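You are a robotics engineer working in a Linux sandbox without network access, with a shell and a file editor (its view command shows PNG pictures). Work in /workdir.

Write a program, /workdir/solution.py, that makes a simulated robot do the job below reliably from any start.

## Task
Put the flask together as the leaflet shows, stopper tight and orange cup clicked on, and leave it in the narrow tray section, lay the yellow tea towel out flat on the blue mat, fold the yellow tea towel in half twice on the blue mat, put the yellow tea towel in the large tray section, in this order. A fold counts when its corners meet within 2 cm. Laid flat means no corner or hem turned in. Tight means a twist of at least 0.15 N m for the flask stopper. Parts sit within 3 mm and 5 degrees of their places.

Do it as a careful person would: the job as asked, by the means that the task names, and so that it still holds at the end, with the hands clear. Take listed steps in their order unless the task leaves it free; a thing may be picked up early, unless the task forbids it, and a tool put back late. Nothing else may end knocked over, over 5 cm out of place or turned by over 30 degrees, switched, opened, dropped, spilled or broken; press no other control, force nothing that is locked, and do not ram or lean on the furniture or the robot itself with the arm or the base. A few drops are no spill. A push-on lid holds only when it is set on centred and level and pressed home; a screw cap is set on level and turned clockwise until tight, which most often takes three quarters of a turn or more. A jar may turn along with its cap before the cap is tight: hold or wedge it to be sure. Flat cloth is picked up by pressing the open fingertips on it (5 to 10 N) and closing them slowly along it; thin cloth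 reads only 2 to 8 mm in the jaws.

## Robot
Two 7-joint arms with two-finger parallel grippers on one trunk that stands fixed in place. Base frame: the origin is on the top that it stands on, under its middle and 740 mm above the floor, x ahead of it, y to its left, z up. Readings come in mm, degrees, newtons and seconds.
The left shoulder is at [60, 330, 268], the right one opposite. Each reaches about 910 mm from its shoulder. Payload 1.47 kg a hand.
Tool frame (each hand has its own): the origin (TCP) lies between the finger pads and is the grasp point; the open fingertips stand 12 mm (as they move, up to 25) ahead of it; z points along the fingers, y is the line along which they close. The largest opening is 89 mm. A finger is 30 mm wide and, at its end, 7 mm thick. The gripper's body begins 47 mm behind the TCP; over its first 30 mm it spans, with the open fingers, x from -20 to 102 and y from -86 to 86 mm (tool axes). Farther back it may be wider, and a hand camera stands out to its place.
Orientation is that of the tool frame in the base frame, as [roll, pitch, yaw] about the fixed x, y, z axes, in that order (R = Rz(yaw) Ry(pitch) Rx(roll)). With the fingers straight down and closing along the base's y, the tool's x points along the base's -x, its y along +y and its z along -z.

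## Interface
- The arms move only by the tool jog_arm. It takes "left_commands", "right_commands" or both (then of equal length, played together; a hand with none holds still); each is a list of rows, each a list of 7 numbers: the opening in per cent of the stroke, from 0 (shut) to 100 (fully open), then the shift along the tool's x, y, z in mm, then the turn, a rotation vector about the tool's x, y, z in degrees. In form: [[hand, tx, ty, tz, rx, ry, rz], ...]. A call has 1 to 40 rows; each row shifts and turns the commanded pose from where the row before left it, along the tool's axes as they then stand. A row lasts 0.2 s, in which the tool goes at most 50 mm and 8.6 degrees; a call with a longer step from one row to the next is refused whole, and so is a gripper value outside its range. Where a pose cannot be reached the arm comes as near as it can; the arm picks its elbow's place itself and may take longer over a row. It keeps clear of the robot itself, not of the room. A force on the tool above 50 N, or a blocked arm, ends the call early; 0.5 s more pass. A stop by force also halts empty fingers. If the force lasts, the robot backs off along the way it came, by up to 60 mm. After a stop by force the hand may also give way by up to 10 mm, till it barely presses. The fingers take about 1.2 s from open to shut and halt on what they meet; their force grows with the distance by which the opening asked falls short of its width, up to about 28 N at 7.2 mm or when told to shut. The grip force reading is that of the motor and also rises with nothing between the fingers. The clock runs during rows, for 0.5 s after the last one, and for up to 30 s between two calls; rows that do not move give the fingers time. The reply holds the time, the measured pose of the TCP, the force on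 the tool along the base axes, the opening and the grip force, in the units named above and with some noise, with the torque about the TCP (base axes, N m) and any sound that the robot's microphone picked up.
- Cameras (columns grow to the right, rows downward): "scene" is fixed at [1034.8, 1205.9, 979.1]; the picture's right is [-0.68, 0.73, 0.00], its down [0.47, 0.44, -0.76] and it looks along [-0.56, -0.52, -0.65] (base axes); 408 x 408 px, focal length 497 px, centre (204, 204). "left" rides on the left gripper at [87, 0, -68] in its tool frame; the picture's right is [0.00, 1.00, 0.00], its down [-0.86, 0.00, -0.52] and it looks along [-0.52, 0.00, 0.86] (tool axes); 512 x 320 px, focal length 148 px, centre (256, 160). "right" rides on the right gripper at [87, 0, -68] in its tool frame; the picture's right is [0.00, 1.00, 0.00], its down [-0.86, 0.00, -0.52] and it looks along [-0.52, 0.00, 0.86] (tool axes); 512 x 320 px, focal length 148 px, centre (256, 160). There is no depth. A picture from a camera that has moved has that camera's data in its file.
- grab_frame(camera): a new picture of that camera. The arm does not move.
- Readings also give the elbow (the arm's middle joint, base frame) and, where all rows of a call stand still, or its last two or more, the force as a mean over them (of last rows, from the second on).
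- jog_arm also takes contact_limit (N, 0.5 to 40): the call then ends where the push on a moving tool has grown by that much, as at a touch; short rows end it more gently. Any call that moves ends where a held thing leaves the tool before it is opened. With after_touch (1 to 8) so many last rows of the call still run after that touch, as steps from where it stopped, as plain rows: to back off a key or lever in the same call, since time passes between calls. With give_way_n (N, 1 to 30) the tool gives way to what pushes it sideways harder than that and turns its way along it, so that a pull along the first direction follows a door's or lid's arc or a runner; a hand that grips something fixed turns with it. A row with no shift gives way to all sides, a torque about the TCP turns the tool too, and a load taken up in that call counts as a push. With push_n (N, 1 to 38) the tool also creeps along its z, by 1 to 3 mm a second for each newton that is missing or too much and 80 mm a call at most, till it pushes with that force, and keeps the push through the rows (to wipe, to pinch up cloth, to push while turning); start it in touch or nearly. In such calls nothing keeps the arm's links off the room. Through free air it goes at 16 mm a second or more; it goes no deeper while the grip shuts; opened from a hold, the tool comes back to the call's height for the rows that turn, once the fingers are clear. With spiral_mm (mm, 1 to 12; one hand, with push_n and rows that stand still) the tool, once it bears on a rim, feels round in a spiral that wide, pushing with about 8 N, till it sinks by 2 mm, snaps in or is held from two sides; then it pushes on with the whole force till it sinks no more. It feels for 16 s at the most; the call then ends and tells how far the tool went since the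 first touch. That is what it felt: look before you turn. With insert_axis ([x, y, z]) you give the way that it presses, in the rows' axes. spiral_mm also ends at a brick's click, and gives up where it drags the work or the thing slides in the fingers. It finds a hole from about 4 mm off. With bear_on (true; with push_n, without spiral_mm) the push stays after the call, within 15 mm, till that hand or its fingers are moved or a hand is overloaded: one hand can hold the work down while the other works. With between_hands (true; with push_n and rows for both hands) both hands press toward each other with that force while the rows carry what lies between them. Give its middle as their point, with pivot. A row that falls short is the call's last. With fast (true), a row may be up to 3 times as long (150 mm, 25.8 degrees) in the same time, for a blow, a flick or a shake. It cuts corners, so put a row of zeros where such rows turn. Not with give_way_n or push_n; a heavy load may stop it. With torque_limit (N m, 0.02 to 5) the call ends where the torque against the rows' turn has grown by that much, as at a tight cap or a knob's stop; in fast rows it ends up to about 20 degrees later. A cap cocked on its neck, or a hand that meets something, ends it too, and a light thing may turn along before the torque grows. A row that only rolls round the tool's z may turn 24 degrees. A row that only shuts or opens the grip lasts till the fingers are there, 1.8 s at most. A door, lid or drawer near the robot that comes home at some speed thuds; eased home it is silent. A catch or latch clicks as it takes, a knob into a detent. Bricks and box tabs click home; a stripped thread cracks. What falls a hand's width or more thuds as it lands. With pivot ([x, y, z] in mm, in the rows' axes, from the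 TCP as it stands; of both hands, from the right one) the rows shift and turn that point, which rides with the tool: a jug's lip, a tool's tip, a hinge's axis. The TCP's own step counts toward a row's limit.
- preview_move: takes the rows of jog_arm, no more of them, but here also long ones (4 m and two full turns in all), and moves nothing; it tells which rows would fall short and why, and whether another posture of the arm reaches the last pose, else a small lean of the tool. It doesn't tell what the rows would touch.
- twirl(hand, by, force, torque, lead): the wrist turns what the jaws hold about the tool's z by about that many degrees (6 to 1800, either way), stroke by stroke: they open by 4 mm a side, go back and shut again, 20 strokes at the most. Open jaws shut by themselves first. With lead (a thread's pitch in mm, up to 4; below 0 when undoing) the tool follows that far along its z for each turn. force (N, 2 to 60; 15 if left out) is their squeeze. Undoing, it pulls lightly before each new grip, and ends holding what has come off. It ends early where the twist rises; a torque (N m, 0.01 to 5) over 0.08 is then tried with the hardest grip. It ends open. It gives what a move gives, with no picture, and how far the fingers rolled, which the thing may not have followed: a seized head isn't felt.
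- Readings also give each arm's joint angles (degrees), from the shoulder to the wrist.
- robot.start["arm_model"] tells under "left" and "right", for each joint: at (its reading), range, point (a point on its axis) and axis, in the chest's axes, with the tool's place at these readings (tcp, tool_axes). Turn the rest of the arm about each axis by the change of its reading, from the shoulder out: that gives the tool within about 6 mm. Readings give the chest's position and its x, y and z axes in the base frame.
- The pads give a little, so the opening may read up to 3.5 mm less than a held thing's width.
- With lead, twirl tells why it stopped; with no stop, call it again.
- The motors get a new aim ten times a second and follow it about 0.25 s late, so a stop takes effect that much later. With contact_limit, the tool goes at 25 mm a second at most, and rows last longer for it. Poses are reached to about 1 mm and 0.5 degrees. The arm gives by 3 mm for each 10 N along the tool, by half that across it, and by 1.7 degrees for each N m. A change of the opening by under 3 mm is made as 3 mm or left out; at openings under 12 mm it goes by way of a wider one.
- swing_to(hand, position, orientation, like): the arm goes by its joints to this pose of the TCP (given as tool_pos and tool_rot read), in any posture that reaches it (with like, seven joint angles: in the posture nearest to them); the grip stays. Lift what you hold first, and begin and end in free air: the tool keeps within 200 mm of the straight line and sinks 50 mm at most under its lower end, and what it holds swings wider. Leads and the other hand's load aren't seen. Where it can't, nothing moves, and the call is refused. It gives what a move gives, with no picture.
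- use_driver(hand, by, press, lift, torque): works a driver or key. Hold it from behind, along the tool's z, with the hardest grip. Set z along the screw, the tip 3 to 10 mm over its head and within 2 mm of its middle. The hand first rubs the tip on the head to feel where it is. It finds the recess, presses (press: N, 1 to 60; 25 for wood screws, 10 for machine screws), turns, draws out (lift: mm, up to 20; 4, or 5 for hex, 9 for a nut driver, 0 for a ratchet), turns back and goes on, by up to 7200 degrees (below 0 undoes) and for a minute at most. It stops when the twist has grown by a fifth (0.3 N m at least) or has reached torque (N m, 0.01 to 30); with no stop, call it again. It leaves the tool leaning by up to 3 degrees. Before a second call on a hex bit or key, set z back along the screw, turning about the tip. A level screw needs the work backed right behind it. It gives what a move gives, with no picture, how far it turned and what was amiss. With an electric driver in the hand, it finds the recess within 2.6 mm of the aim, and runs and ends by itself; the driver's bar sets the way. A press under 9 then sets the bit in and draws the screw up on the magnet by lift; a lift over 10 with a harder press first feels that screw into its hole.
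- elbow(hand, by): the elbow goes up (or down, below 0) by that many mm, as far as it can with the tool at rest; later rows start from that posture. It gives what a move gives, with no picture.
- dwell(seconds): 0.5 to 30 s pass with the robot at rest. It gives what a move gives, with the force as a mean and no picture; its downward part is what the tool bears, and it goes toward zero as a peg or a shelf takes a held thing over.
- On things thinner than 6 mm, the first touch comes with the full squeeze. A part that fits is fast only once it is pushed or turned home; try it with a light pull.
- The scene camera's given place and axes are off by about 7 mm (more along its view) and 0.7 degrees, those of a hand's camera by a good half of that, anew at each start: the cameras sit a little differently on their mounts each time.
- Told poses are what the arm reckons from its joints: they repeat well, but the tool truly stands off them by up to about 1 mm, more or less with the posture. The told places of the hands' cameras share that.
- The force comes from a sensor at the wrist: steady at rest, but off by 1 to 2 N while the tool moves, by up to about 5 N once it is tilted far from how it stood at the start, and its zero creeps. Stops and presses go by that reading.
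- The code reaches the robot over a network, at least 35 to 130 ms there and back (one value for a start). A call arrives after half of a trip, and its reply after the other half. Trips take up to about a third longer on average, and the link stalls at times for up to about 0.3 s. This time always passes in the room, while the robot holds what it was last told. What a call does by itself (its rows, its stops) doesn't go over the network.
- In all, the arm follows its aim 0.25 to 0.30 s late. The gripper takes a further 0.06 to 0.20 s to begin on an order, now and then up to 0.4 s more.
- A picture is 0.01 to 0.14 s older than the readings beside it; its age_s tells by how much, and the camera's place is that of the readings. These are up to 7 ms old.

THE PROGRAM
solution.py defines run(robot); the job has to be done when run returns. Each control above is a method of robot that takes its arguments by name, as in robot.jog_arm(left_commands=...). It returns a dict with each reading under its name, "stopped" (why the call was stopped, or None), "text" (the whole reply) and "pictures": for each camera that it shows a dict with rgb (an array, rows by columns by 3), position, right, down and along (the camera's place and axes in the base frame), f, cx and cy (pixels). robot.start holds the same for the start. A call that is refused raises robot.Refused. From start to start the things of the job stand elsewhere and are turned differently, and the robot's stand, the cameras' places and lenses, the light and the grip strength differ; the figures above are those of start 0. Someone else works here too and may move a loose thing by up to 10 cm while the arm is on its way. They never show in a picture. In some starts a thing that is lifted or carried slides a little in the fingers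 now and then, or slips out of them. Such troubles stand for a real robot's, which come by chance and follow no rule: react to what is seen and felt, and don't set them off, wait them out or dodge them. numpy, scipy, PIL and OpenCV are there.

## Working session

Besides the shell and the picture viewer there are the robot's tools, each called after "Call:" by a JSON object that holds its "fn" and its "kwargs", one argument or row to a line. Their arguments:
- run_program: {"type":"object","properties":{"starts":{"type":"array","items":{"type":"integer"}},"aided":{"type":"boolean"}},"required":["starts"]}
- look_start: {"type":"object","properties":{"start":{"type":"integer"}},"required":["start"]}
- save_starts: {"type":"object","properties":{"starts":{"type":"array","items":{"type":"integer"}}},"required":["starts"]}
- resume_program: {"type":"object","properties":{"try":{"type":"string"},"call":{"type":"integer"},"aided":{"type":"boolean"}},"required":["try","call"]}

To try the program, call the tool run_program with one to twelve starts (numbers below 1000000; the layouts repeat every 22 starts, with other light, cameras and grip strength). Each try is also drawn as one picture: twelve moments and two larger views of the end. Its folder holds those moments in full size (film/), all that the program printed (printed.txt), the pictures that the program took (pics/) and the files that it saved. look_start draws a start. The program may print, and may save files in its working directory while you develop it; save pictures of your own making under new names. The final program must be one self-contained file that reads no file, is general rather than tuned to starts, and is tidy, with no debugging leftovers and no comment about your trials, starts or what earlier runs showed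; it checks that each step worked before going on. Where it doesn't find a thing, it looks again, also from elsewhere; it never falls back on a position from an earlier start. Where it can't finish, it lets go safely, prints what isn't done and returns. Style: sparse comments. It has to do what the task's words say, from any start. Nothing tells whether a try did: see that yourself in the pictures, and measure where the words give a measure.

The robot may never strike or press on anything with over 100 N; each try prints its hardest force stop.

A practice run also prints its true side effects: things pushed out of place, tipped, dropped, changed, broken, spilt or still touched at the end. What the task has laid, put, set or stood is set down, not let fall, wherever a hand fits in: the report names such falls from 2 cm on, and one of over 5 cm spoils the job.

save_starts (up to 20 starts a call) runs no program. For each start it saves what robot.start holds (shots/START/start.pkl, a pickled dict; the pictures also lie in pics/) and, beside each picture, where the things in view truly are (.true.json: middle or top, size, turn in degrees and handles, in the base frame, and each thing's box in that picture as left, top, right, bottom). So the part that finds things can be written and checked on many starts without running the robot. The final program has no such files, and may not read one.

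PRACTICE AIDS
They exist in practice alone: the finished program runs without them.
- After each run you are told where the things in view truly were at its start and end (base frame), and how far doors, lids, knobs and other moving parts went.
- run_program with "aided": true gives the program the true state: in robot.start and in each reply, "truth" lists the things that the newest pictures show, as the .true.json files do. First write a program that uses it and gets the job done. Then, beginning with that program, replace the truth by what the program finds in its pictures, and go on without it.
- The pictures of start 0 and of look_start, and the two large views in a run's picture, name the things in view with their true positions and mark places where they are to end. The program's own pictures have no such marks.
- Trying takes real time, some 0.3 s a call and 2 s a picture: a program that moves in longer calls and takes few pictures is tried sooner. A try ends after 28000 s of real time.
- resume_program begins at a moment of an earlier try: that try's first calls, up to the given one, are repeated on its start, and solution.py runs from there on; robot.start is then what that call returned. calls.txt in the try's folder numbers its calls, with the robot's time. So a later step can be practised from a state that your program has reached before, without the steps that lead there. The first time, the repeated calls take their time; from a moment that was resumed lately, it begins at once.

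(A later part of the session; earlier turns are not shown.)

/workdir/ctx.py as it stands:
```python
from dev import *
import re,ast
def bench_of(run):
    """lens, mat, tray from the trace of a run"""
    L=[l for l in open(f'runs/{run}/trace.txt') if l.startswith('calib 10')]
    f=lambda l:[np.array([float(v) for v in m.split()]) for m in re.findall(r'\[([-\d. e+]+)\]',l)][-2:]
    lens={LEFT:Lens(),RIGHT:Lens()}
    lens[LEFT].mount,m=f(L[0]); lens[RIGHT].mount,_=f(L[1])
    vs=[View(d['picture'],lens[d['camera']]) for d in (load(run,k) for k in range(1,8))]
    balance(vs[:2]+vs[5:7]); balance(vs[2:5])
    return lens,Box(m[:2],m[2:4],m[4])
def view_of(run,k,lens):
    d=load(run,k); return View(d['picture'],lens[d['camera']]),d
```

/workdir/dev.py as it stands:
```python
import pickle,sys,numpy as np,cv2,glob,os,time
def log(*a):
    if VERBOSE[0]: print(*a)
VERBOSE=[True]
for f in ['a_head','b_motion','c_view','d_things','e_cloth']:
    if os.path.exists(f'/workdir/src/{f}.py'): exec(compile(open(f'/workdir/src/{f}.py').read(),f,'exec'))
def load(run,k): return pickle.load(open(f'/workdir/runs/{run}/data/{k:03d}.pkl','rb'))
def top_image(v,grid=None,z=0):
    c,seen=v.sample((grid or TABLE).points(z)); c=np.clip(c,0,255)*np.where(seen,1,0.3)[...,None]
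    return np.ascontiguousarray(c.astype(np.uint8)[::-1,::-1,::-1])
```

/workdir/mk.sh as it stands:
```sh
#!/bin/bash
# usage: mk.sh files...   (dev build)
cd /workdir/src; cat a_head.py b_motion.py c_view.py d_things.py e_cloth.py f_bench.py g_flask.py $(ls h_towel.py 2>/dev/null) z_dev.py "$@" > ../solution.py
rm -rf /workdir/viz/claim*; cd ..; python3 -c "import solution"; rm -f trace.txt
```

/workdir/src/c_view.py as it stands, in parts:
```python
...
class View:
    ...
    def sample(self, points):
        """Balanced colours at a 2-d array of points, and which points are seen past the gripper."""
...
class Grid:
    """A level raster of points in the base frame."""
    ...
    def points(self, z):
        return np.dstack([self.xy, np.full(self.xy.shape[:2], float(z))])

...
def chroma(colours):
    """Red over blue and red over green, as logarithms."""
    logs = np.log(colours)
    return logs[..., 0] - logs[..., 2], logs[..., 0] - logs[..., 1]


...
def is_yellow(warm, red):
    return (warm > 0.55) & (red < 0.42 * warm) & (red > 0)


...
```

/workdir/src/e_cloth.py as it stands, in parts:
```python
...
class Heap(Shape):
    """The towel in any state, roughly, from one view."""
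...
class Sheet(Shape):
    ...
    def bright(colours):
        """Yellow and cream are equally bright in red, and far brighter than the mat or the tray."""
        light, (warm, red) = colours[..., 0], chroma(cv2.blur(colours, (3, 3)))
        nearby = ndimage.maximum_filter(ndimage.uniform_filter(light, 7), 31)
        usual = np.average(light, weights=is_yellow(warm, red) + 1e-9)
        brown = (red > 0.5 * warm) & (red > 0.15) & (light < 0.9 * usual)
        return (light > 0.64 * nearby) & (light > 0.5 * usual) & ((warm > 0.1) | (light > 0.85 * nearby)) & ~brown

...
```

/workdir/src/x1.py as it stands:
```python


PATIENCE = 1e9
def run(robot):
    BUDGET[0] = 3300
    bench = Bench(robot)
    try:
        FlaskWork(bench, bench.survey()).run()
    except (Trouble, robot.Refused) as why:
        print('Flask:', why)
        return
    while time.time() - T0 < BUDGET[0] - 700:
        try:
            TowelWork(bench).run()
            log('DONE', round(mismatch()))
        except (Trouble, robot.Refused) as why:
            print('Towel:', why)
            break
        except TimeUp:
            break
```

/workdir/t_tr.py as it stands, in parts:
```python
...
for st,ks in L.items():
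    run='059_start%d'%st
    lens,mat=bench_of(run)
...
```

View /workdir/viz/m.png

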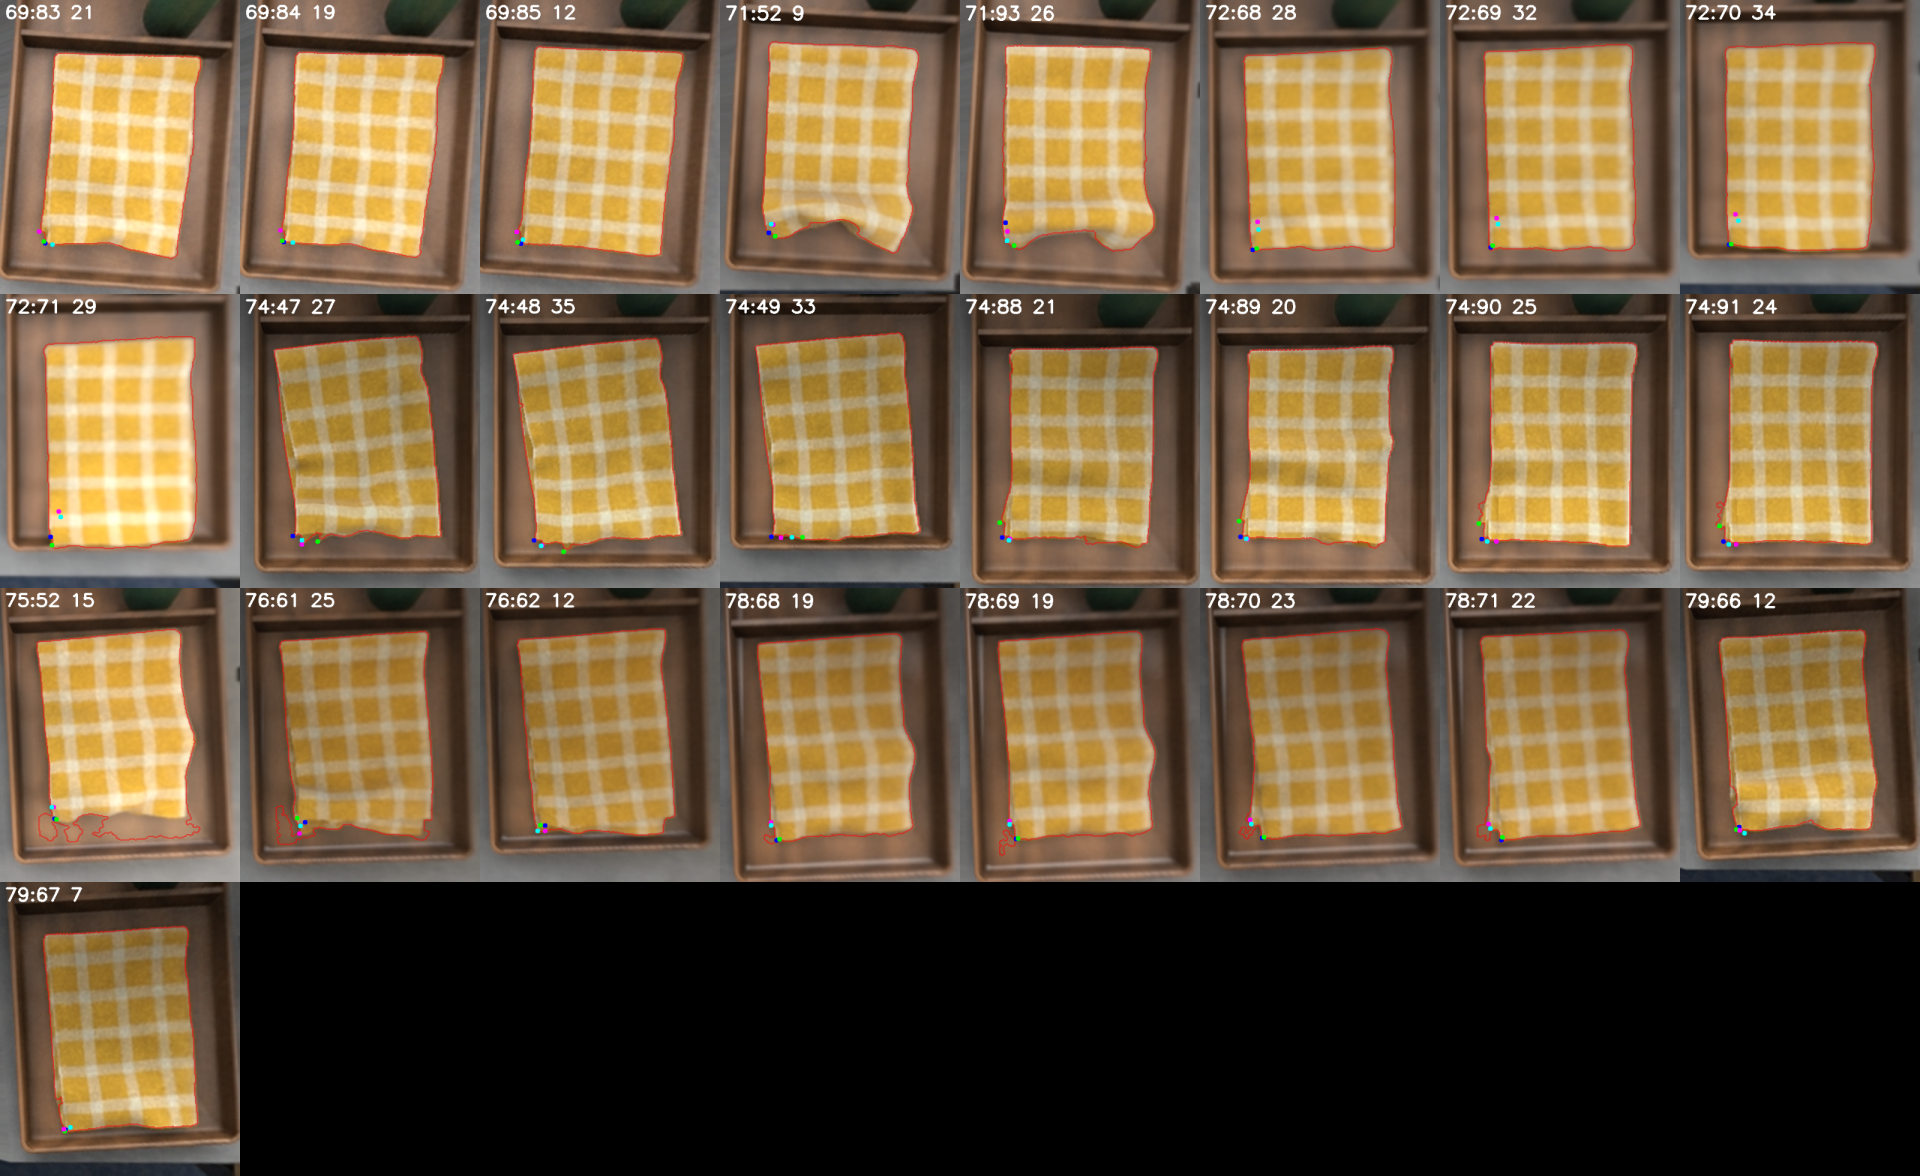

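```bash
cd /workdir; cat > t_tr2.py <<'E'
from ctx import *
import matplotlib; matplotlib.use('Agg'); import matplotlib.pyplot as plt
fig,ax=plt.subplots(2,5,figsize=(20,8))
for i,(st,k) in enumerate([(75,52),(76,61),(78,71),(74,91),(72,70)]):
    run='059_start%d'%st
    lens,mat=bench_of(run)
    v,d=view_of(run,k,lens)
    rough=Heap(v,mat,13).box
    g=Grid(rough.centre - rough.size / 2 - 15, rough.centre + rough.size / 2 + 15, 1.0)
    col=v.sample(g.points(13))[0]; col=cv2.blur(col,(3,3)); w,r=chroma(col)
    c=np.clip(col/255,0,1).reshape(-1,3)
    ax[0,i].scatter(w.ravel()[::3],r.ravel()[::3],c=c[::3],s=2); ax[0,i].plot([0,1],[0,.42]); ax[0,i].grid()
    y=is_yellow(w,r); print(st,np.median(col[y],0))
    ax[1,i].scatter(col[...,0].ravel()[::3]/np.median(col[y],0)[0],col[...,1].ravel()[::3]/np.median(col[y],0)[1],c=c[::3],s=2); ax[1,i].grid()
plt.tight_layout(); plt.savefig('viz/m.png',dpi=70)
E
python3 t_tr2.py
```

```text
Traceback (most recent call last):
  File "/workdir/t_tr2.py", line 2, in <module>
    import matplotlib; matplotlib.use('Agg'); import matplotlib.pyplot as plt
    ^^^^^^^^^^^^^^^^^
ModuleNotFoundError: No module named 'matplotlib'
```

View /workdir/viz/m.png

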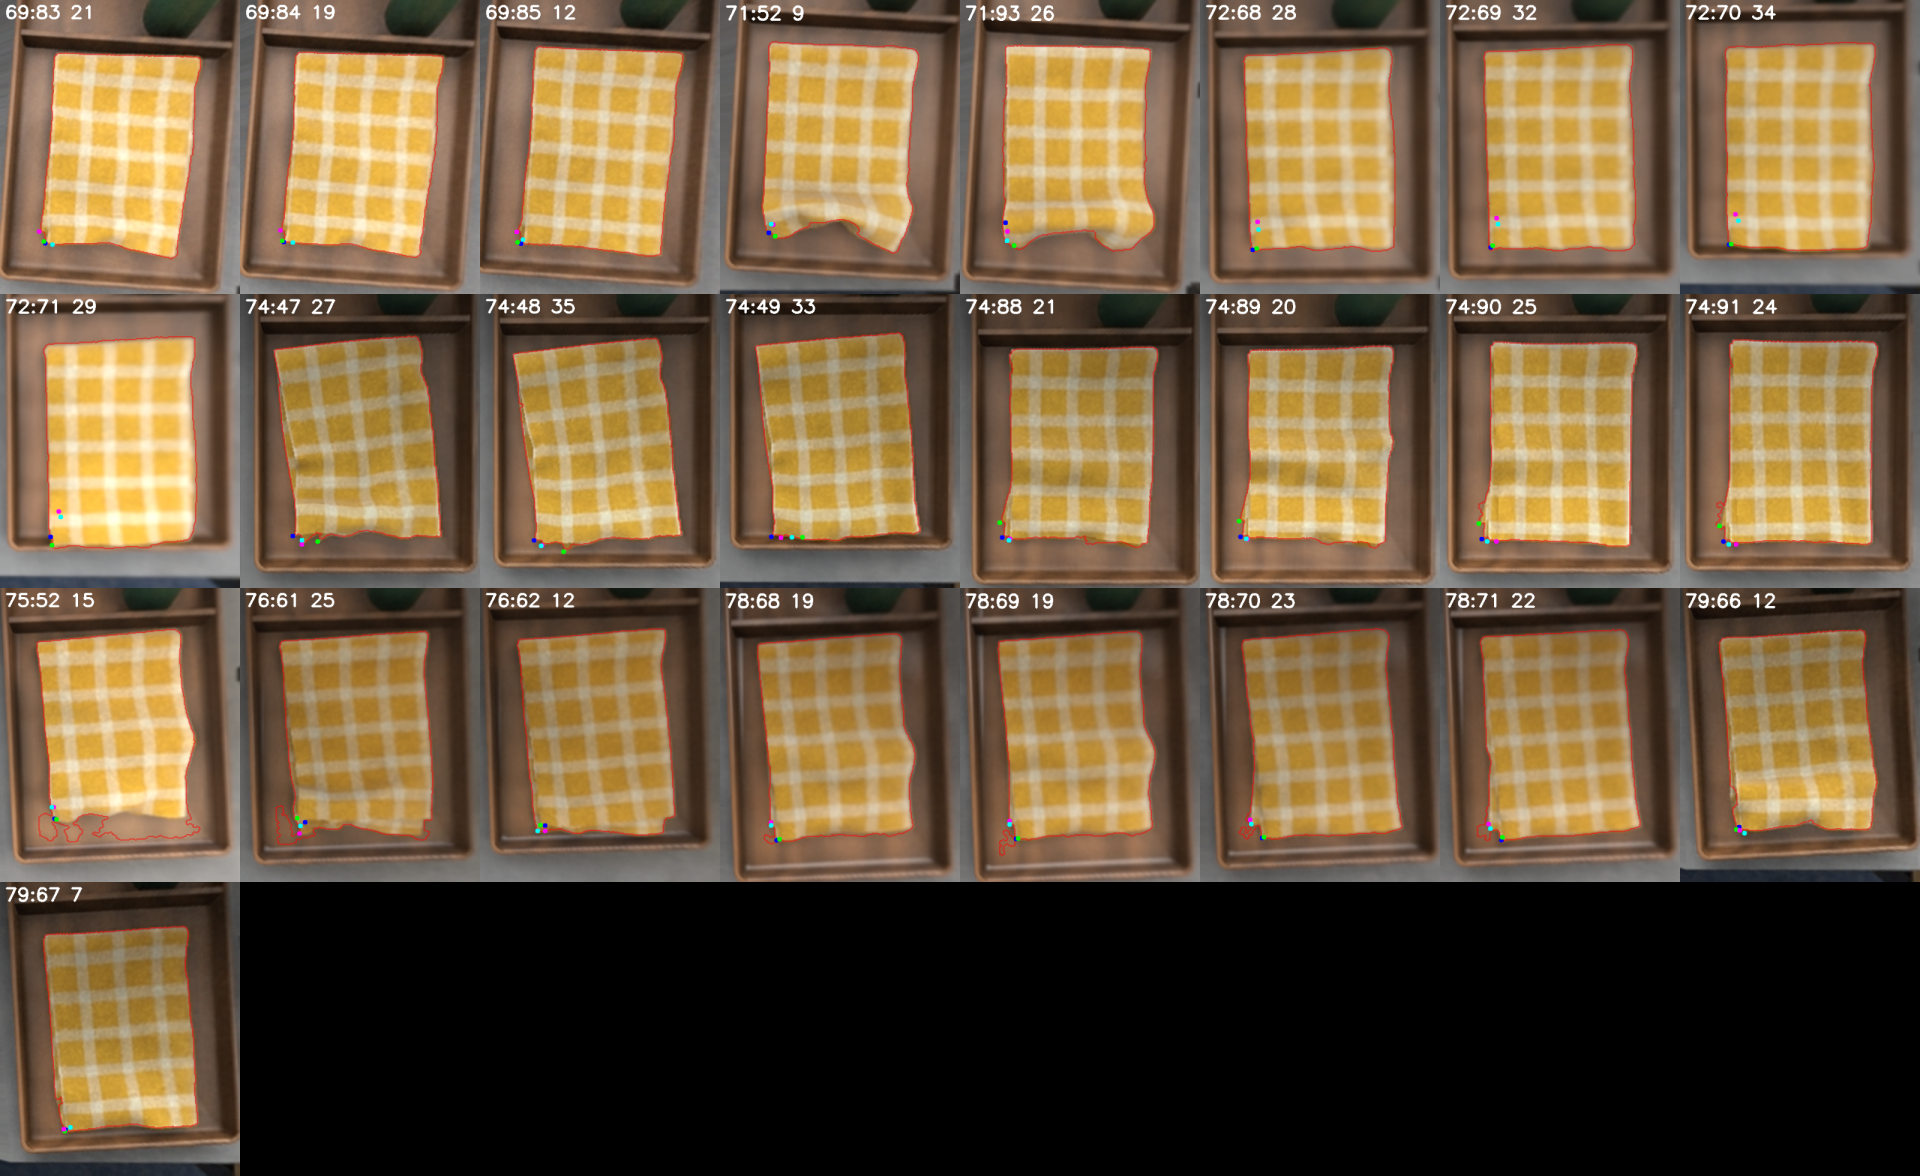

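```bash
cd /workdir; cat > t_tr2.py <<'E'
from ctx import *
ims=[]
for i,(st,k) in enumerate([(75,52),(76,61),(78,71),(74,91),(72,70)]):
    run='059_start%d'%st
    lens,mat=bench_of(run)
    v,d=view_of(run,k,lens)
    rough=Heap(v,mat,13).box
    g=Grid(rough.centre - rough.size / 2 - 15, rough.centre + rough.size / 2 + 15, 1.0)
    col=v.sample(g.points(13))[0]; col=cv2.blur(col,(3,3)); w,r=chroma(col)
    y=is_yellow(w,r); m=np.median(col[y],0); print(st,m)
    im=np.zeros((660,380,3),np.uint8)+40
    c=np.clip(col,0,255).reshape(-1,3)[:,::-1]
    for X,Y,oy in ((w.ravel()*250,r.ravel()*500,300),(w.ravel()*250,col[...,1].ravel()/m[1]*200,650)):
        for t in range(0,15): cv2.line(im,(t*25,oy-300),(t*25,oy),(70,70,70)); cv2.line(im,(0,oy-t*(50 if oy==300 else 20)),(380,oy-t*(50 if oy==300 else 20)),(70,70,70)) if (oy==650 or t<7) else None
        im[np.clip(oy-Y,0,659).astype(int),np.clip(X,0,379).astype(int)]=c
    cv2.line(im,(0,300),(250,300-210),(0,0,255))
    ims.append(im)
cv2.imwrite('viz/m.png',np.hstack(ims))
E
python3 t_tr2.py
```

```text
75 [223.40168677 174.02812527  78.623499  ]
76 [166.18267401 127.4175236   63.39624944]
78 [170.65778085 132.89139391  63.16223614]
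74 [189.16445305 150.58253974  61.88497941]
72 [204.41214316 161.8069608   71.43248613]
```

View /workdir/viz/m.png

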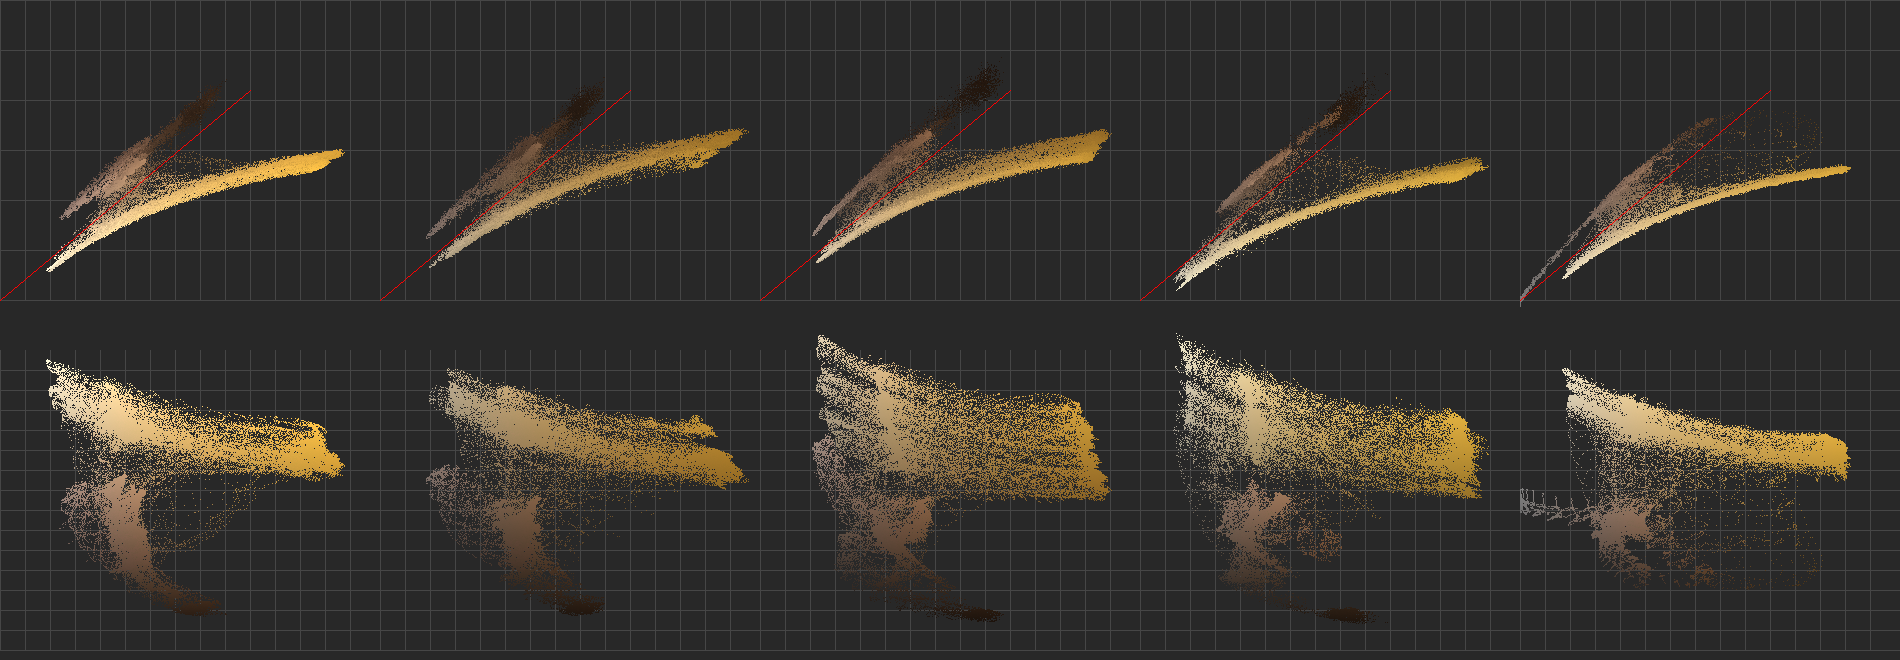

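```bash
cd /workdir; python3 - <<'E'
import re
p='src/e_cloth.py'; s=open(p).read()
s=s.replace("brown = (red > 0.5 * warm) & (red > 0.15) & (light < 0.9 * usual)","brown = (red > 0.43 * warm) & (warm > 0.15) & (light < 0.97 * usual)")
open(p,'w').write(s)
E
./mk.sh x1.py; python3 t_tr.py 2>&1 | cut -c1-100; python3 t_flat.py 2>&1 | tail -5
```

```text
69 82 mat  w 147 153 l 222 226 flaps 0.41 gaps [-1, -2, 0, 0] mm 8 top 17.0 True [[437, 555, 16], [4
69 83 tray w 140 155 l 209 225 flaps 0.30 gaps [3, -3, 2, 0] mm 21 top 32.0 True [[417, 750, 20], [4
69 84 tray w 146 155 l 213 226 flaps 0.30 gaps [3, -3, 1, 1] mm 19 top 27.0 True [[419, 747, 17], [4
69 85 tray w 147 154 l 217 226 flaps 0.21 gaps [3, -3, 1, 0] mm 12 top 26.0 True [[425, 750, 19], [4
71 51 mat  w 145 152 l 214 217 flaps 0.26 gaps [1, -1, 1, 5] mm 9 top 16.0 True [[440, 551, 5], [442
71 52 tray w 143 156 l 181 211 flaps 0.25 gaps [2, 0, -4, -11] mm 9 top 51.0 False [[434, 745, 15], 
71 92 mat  w 145 155 l 220 224 flaps 0.26 gaps [-4, 1, 1, 7] mm 16 top 21.0 True [[441, 554, 2], [44
71 93 tray w 147 161 l 190 209 flaps 0.26 gaps [2, -2, -5, -5] mm 26 top 39.0 False [[415, 745, 7], 
72 67 mat  w 145 151 l 221 226 flaps 0.27 gaps [0, 0, 1, 3] mm 10 top 18.0 True [[440, 560, 10], [44
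72 68 tray w 149 154 l 212 220 flaps 0.35 gaps [3, -2, 1, 5] mm 28 top 36.0 True [[429, 747, 18], [4
72 69 tray w 149 154 l 214 222 flaps 0.29 gaps [3, -2, 2, 5] mm 32 top 33.0 True [[433, 746, 12], [4
72 70 tray w 146 157 l 217 226 flaps 0.33 gaps [4, -2, 8, 7] mm 34 top 30.0 True [[453, 746, 8], [45
72 71 tray w 148 156 l 218 225 flaps 0.31 gaps [4, -2, 4, 10] mm 29 top 31.0 True [[454, 747, 7], [4
74 46 mat  w 148 157 l 211 222 flaps 0.29 gaps [-1, -1, 1, 5] mm 35 top 24.0 True [[453, 548, 10], [
74 47 tray w 150 158 l 202 217 flaps 0.27 gaps [1, 6, 3, -6] mm 27 top 34.0 False [[412, 756, 29], [
74 48 tray w 149 156 l 212 221 flaps 0.42 gaps [1, 3, 5, -2] mm 35 top 28.0 True [[427, 757, 8], [44
74 49 tray w 148 155 l 211 221 flaps 0.29 gaps [1, 1, 5, 0] mm 33 top 28.0 True [[441, 758, 14], [44
74 87 mat  w 145 152 l 215 217 flaps 0.33 gaps [0, -1, 0, 2] mm 5 top 16.0 True [[441, 554, 8], [442
74 88 tray w 144 152 l 203 216 flaps 0.29 gaps [3, -2, -3, 1] mm 21 top 28.0 True [[406, 746, 9], [3
74 89 tray w 144 152 l 202 217 flaps 0.29 gaps [3, -3, -1, 2] mm 20 top 29.0 True [[406, 746, 10], [
74 90 tray w 145 156 l 211 218 flaps 0.30 gaps [1, -2, -2, -2] mm 25 top 27.0 True [[420, 750, 10], 
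74 91 tray w 146 156 l 214 218 flaps 0.30 gaps [1, -2, -1, -1] mm 24 top 21.0 True [[425, 754, 10], 
75 51 mat  w 144 150 l 219 222 flaps 0.24 gaps [2, -2, 1, 3] mm 7 top 17.0 True [[440, 559, 6], [439
75 52 tray w 142 157 l 196 212 flaps 0.29 gaps [1, 1, 1, 4] mm 15 top 29.0 False [[411, 759, 7], [41
76 60 mat  w 145 152 l 215 218 flaps 0.23 gaps [2, 0, 1, 3] mm 6 top 15.0 True [[437, 502, 5], [439,
76 61 tray w 133 156 l 209 228 flaps 0.32 gaps [2, -3, 1, 3] mm 25 top 41.0 True [[398, 699, 21], [3
76 62 tray w 143 155 l 211 226 flaps 0.26 gaps [2, -3, 7, 7] mm 12 top 29.0 True [[416, 702, 12], [4
78 67 mat  w 145 153 l 219 225 flaps 0.25 gaps [2, -2, 1, 3] mm 9 top 17.0 True [[439, 508, 10], [43
78 68 tray w 147 157 l 203 209 flaps 0.29 gaps [1, 0, 0, 6] mm 19 top 28.0 True [[400, 711, 11], [39
78 69 tray w 147 157 l 204 209 flaps 0.28 gaps [0, 1, 1, 6] mm 19 top 28.0 True [[399, 710, 11], [39
78 70 tray w 145 158 l 212 218 flaps 0.30 gaps [0, 2, 3, 1] mm 23 top 29.0 False [[413, 714, 10], [4
78 71 tray w 148 159 l 217 223 flaps 0.25 gaps [2, 2, 4, 1] mm 22 top 21.0 False [[418, 716, 10], [4
79 65 mat  w 144 151 l 216 221 flaps 0.25 gaps [-1, 0, 1, -1] mm 10 top 18.0 True [[437, 546, 18], [
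79 66 tray w 143 153 l 200 212 flaps 0.24 gaps [1, 0, 3, 0] mm 12 top 33.0 False [[448, 771, 21], [4
79 67 tray w 145 153 l 209 216 flaps 0.26 gaps [1, 0, 4, -1] mm 7 top 27.0 True [[461, 774, 12], [46
Traceback (most recent call last):
  File "/workdir/t_flat.py", line 9, in <module>
    if e[0]=='note' and 'hems' in e[1] and sys.argv[1]=='flat':
                                           ~~~~~~~~^^^
IndexError: list index out of range
```

```bash
cd /workdir; for f in runs/059_start*/trace.txt runs/056_start*/trace.txt; do awk -v f=$f '/STAGE stow/{s=1} s&&/^pinch/{p=$0; s=2; n=0; next} s==2&&/jog_arm/{n++; if(n<6){match($0,/ w[0-9.]+ g[0-9]+/); w=w substr($0,RSTART,RLENGTH)}} s==2&&/TOWEL/{sub(/.* d /,""); print substr(f,6,11), substr(p,40), w, $0; s=0; w=""}' $f; done; echo; for f in runs/059_start*/trace.txt; do awk -v f=$f '/STAGE fold2/{s=1} s&&/^pinch/{p=$0; s=2; n=0; next} s==2&&/jog_arm/{n++; if(n<3){match($0,/ w[0-9.]+ g[0-9]+/); w=w substr($0,RSTART,RLENGTH)}} s==2&&/TOWEL/{sub(/ *TOWEL/,""); print substr(f,6,11), substr(p,40), w, $0; s=0; w=""}' $f; done
```

```text
059_start69 ]), 8.8, 'c3@76')]  w8.8 g28 w6.4 g22 w6.4 g22 w6.4 g22 w70.0 g0 [2, 13, 13, 9, 10, 21]
059_start71 ]), 7.6, 'c1@79')]  w7.6 g24 w6.8 g22 w6.8 g23 w6.8 g22 w69.5 g0 [7, 7, 8, 7, 9, 2]
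059_start71 ]), 6.8, 'c0@75')]  w6.8 g24 w6.5 g22 w6.5 g23 w6.5 g22 w69.8 g0 [26, 8, 17, 16, 11, 8]
059_start72 ]), 7.6, 'c3@75')]  w7.6 g20 w6.8 g19 w6.8 g19 w6.8 g19 w70.5 g0 [6, 28, 24, 20, 15, 9]
059_start74 ]), 7.1, 'c3@67')]  w7.1 g13 w7.1 g13 w7.1 g12 w7.1 g13 w70.1 g0 [27, 13, 16, 13, 16, 1]
059_start74 ]), 7.8, 'c2@77')]  w7.1 g23 w6.8 g21 w6.8 g22 w6.8 g21 w70.1 g0 [16, 8, 19, 7, 21, 2]
059_start75 ]), 8.1, 'c1@79')]  w8.1 g26 w7.3 g24 w7.3 g23 w7.3 g24 w69.7 g0 [2, 14, 14, 14, 15, 2]
059_start75 ]), 11.7, 'c2@70')]  w8.8 g26 w8.8 g26 w8.8 g26 w8.8 g26 w69.7 g0 [23, 201, 179, 235, 221, 144]
059_start76 ]), 7.6, 'c1@76')]  w7.6 g24 w6.8 g21 w6.8 g22 w6.8 g21 w70.0 g0 [11, 18, 25, 9, 15, 10]
059_start78 ]), 7.6, 'c1@77')]  w7.6 g20 w6.8 g18 w6.8 g18 w6.8 g18 w69.7 g0 [3, 19, 19, 16, 17, 3]
059_start79 ]), 9.9, 'c0@74')]  w9.9 g21 w2.4 g4 w2.4 g4 w2.4 g4 w70.0 g0 [105, 198, 218, 212, 231, 14]
059_start79 ]), 11.9, 'c0@73')]  w11.9 g20 w10.9 g18 w10.9 g18 w10.9 g18 w70.0 g0 [4, 7, 5, 12, 11, 6]
056_start62 ]), 4.5, 'c1@49')]  w4.5 g28 [2, 2, 4, 152, 150, 154]
056_start62 ]), 6.4, 'c3@53')]  w6.4 g12 [13, 17, 8, 52, 39, 40]
056_start66 ]), 7.6, 'c0@68')]  w7.6 g13 [3, 4, 5, 6, 6, 2]
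056_start68 ]), 6.5, 'c2@69')]  w6.5 g17 [17, 11, 11, 9, 11, 1]

059_start69 ]), 4.4, 'c1@57')]  w4.4 g28 w4.4 g28  [[440, 533, 24], [440, 553, 23], [443, 553, 8], [441, 550, 2]] 0.26 26.0 d [20, 20, 3, 17, 3, 4]
059_start71 ]), 8.3, 'c0@52')]  w8.3 g27 w8.3 g27  [[439, 551, 11], [433, 532, 23], [440, 553, 2], [440, 551, 4]] 0.27 32.0 d [20, 2, 22, 1, 20, 2]
059_start71 ]), 2.9, 'c3@49')]  w2.9 g28 w2.9 g28  [[440, 555, 2], [442, 552, 2], [430, 560, 9], [417, 545, 14]] 0.25 41.0 d [4, 11, 14, 25, 26, 20]
059_start72 ]), 7.6, 'c0@56')]  w7.6 g21 w7.6 g21  [[440, 558, 14], [435, 551, 13], [441, 555, 2], [442, 550, 3]] 0.26 19.0 d [9, 3, 7, 8, 7, 5]
059_start73 ]), 2.3, 'c1@32')]  w2.3 g28 w2.3 g28  [[455, 475, 9], [509, 267, -8], [459, 459, 4], [477, 442, 1]] 0.31 37.0 d [215, 16, 198, 40, 178, 25]
059_start73 ]), 10.4, 'c2@31')]  w10.4 g28 w10.4 g28  [[471, 440, 9], [461, 448, 2], [526, 299, -52], [453, 454, 23]] 0.34 30.0 d [13, 151, 163, 23, 10, 171]
059_start74 ]), 2.8, 'c1@48')]  w2.8 g28 w2.8 g28  [[439, 512, 7], [411, 550, 14], [441, 546, 10], [436, 547, 9]] 0.26 42.0 d [47, 34, 30, 35, 25, 5]
059_start74 ]), 6.5, 'c3@55')]  w6.5 g18 w6.5 g18  [[440, 553, 13], [442, 553, 2], [435, 541, 27], [436, 546, 23]] 0.27 27.0 d [2, 13, 14, 8, 9, 5]
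059_start75 ]), 7.5, 'c1@55')]  w7.5 g26 w7.5 g25  [[439, 559, 9], [439, 552, 14], [441, 555, 2], [444, 553, 3]] 0.26 19.0 d [7, 4, 4, 8, 5, 4]
059_start75 ]), 9.6, 'c2@56')]  w9.6 g25 w9.6 g24  [[441, 554, 4], [441, 552, 7], [414, 549, 13], [504, 314, 1]] 0.34 37.0 d [2, 27, 27, 248, 246, 252]
059_start75 ]), 3.1, 'c2@51')]  w3.1 g28 w3.1 g28  [[441, 549, 4], [441, 551, 2], [424, 530, 9], [432, 554, 7]] 0.25 31.0 d [2, 25, 27, 10, 9, 25]
059_start76 ]), 8.8, 'c0@48')]  w8.8 g27 w8.8 g27  [[434, 502, 6], [437, 492, 17], [440, 503, 3], [443, 500, 4]] 0.27 21.0 d [10, 6, 11, 9, 10, 4]
059_start78 ]), 5.2, 'c1@51')]  w5.2 g28 w5.2 g28  [[439, 507, 12], [437, 500, 14], [440, 505, 3], [444, 500, 3]] 0.27 18.0 d [7, 2, 6, 9, 7, 6]
059_start79 ]), 6.5, 'c1@54')]  w6.5 g18 w6.5 g17  [[438, 545, 22], [441, 557, 15], [441, 551, 7], [442, 553, 5]] 0.27 22.0 d [12, 7, 6, 9, 4, 2]
059_start79 ]), 6.5, 'c1@55')]  w6.5 g18 w6.5 g18  [[437, 541, 24], [437, 554, 17], [441, 549, 4], [442, 552, 2]] 0.27 24.0 d [13, 9, 6, 12, 5, 3]
```

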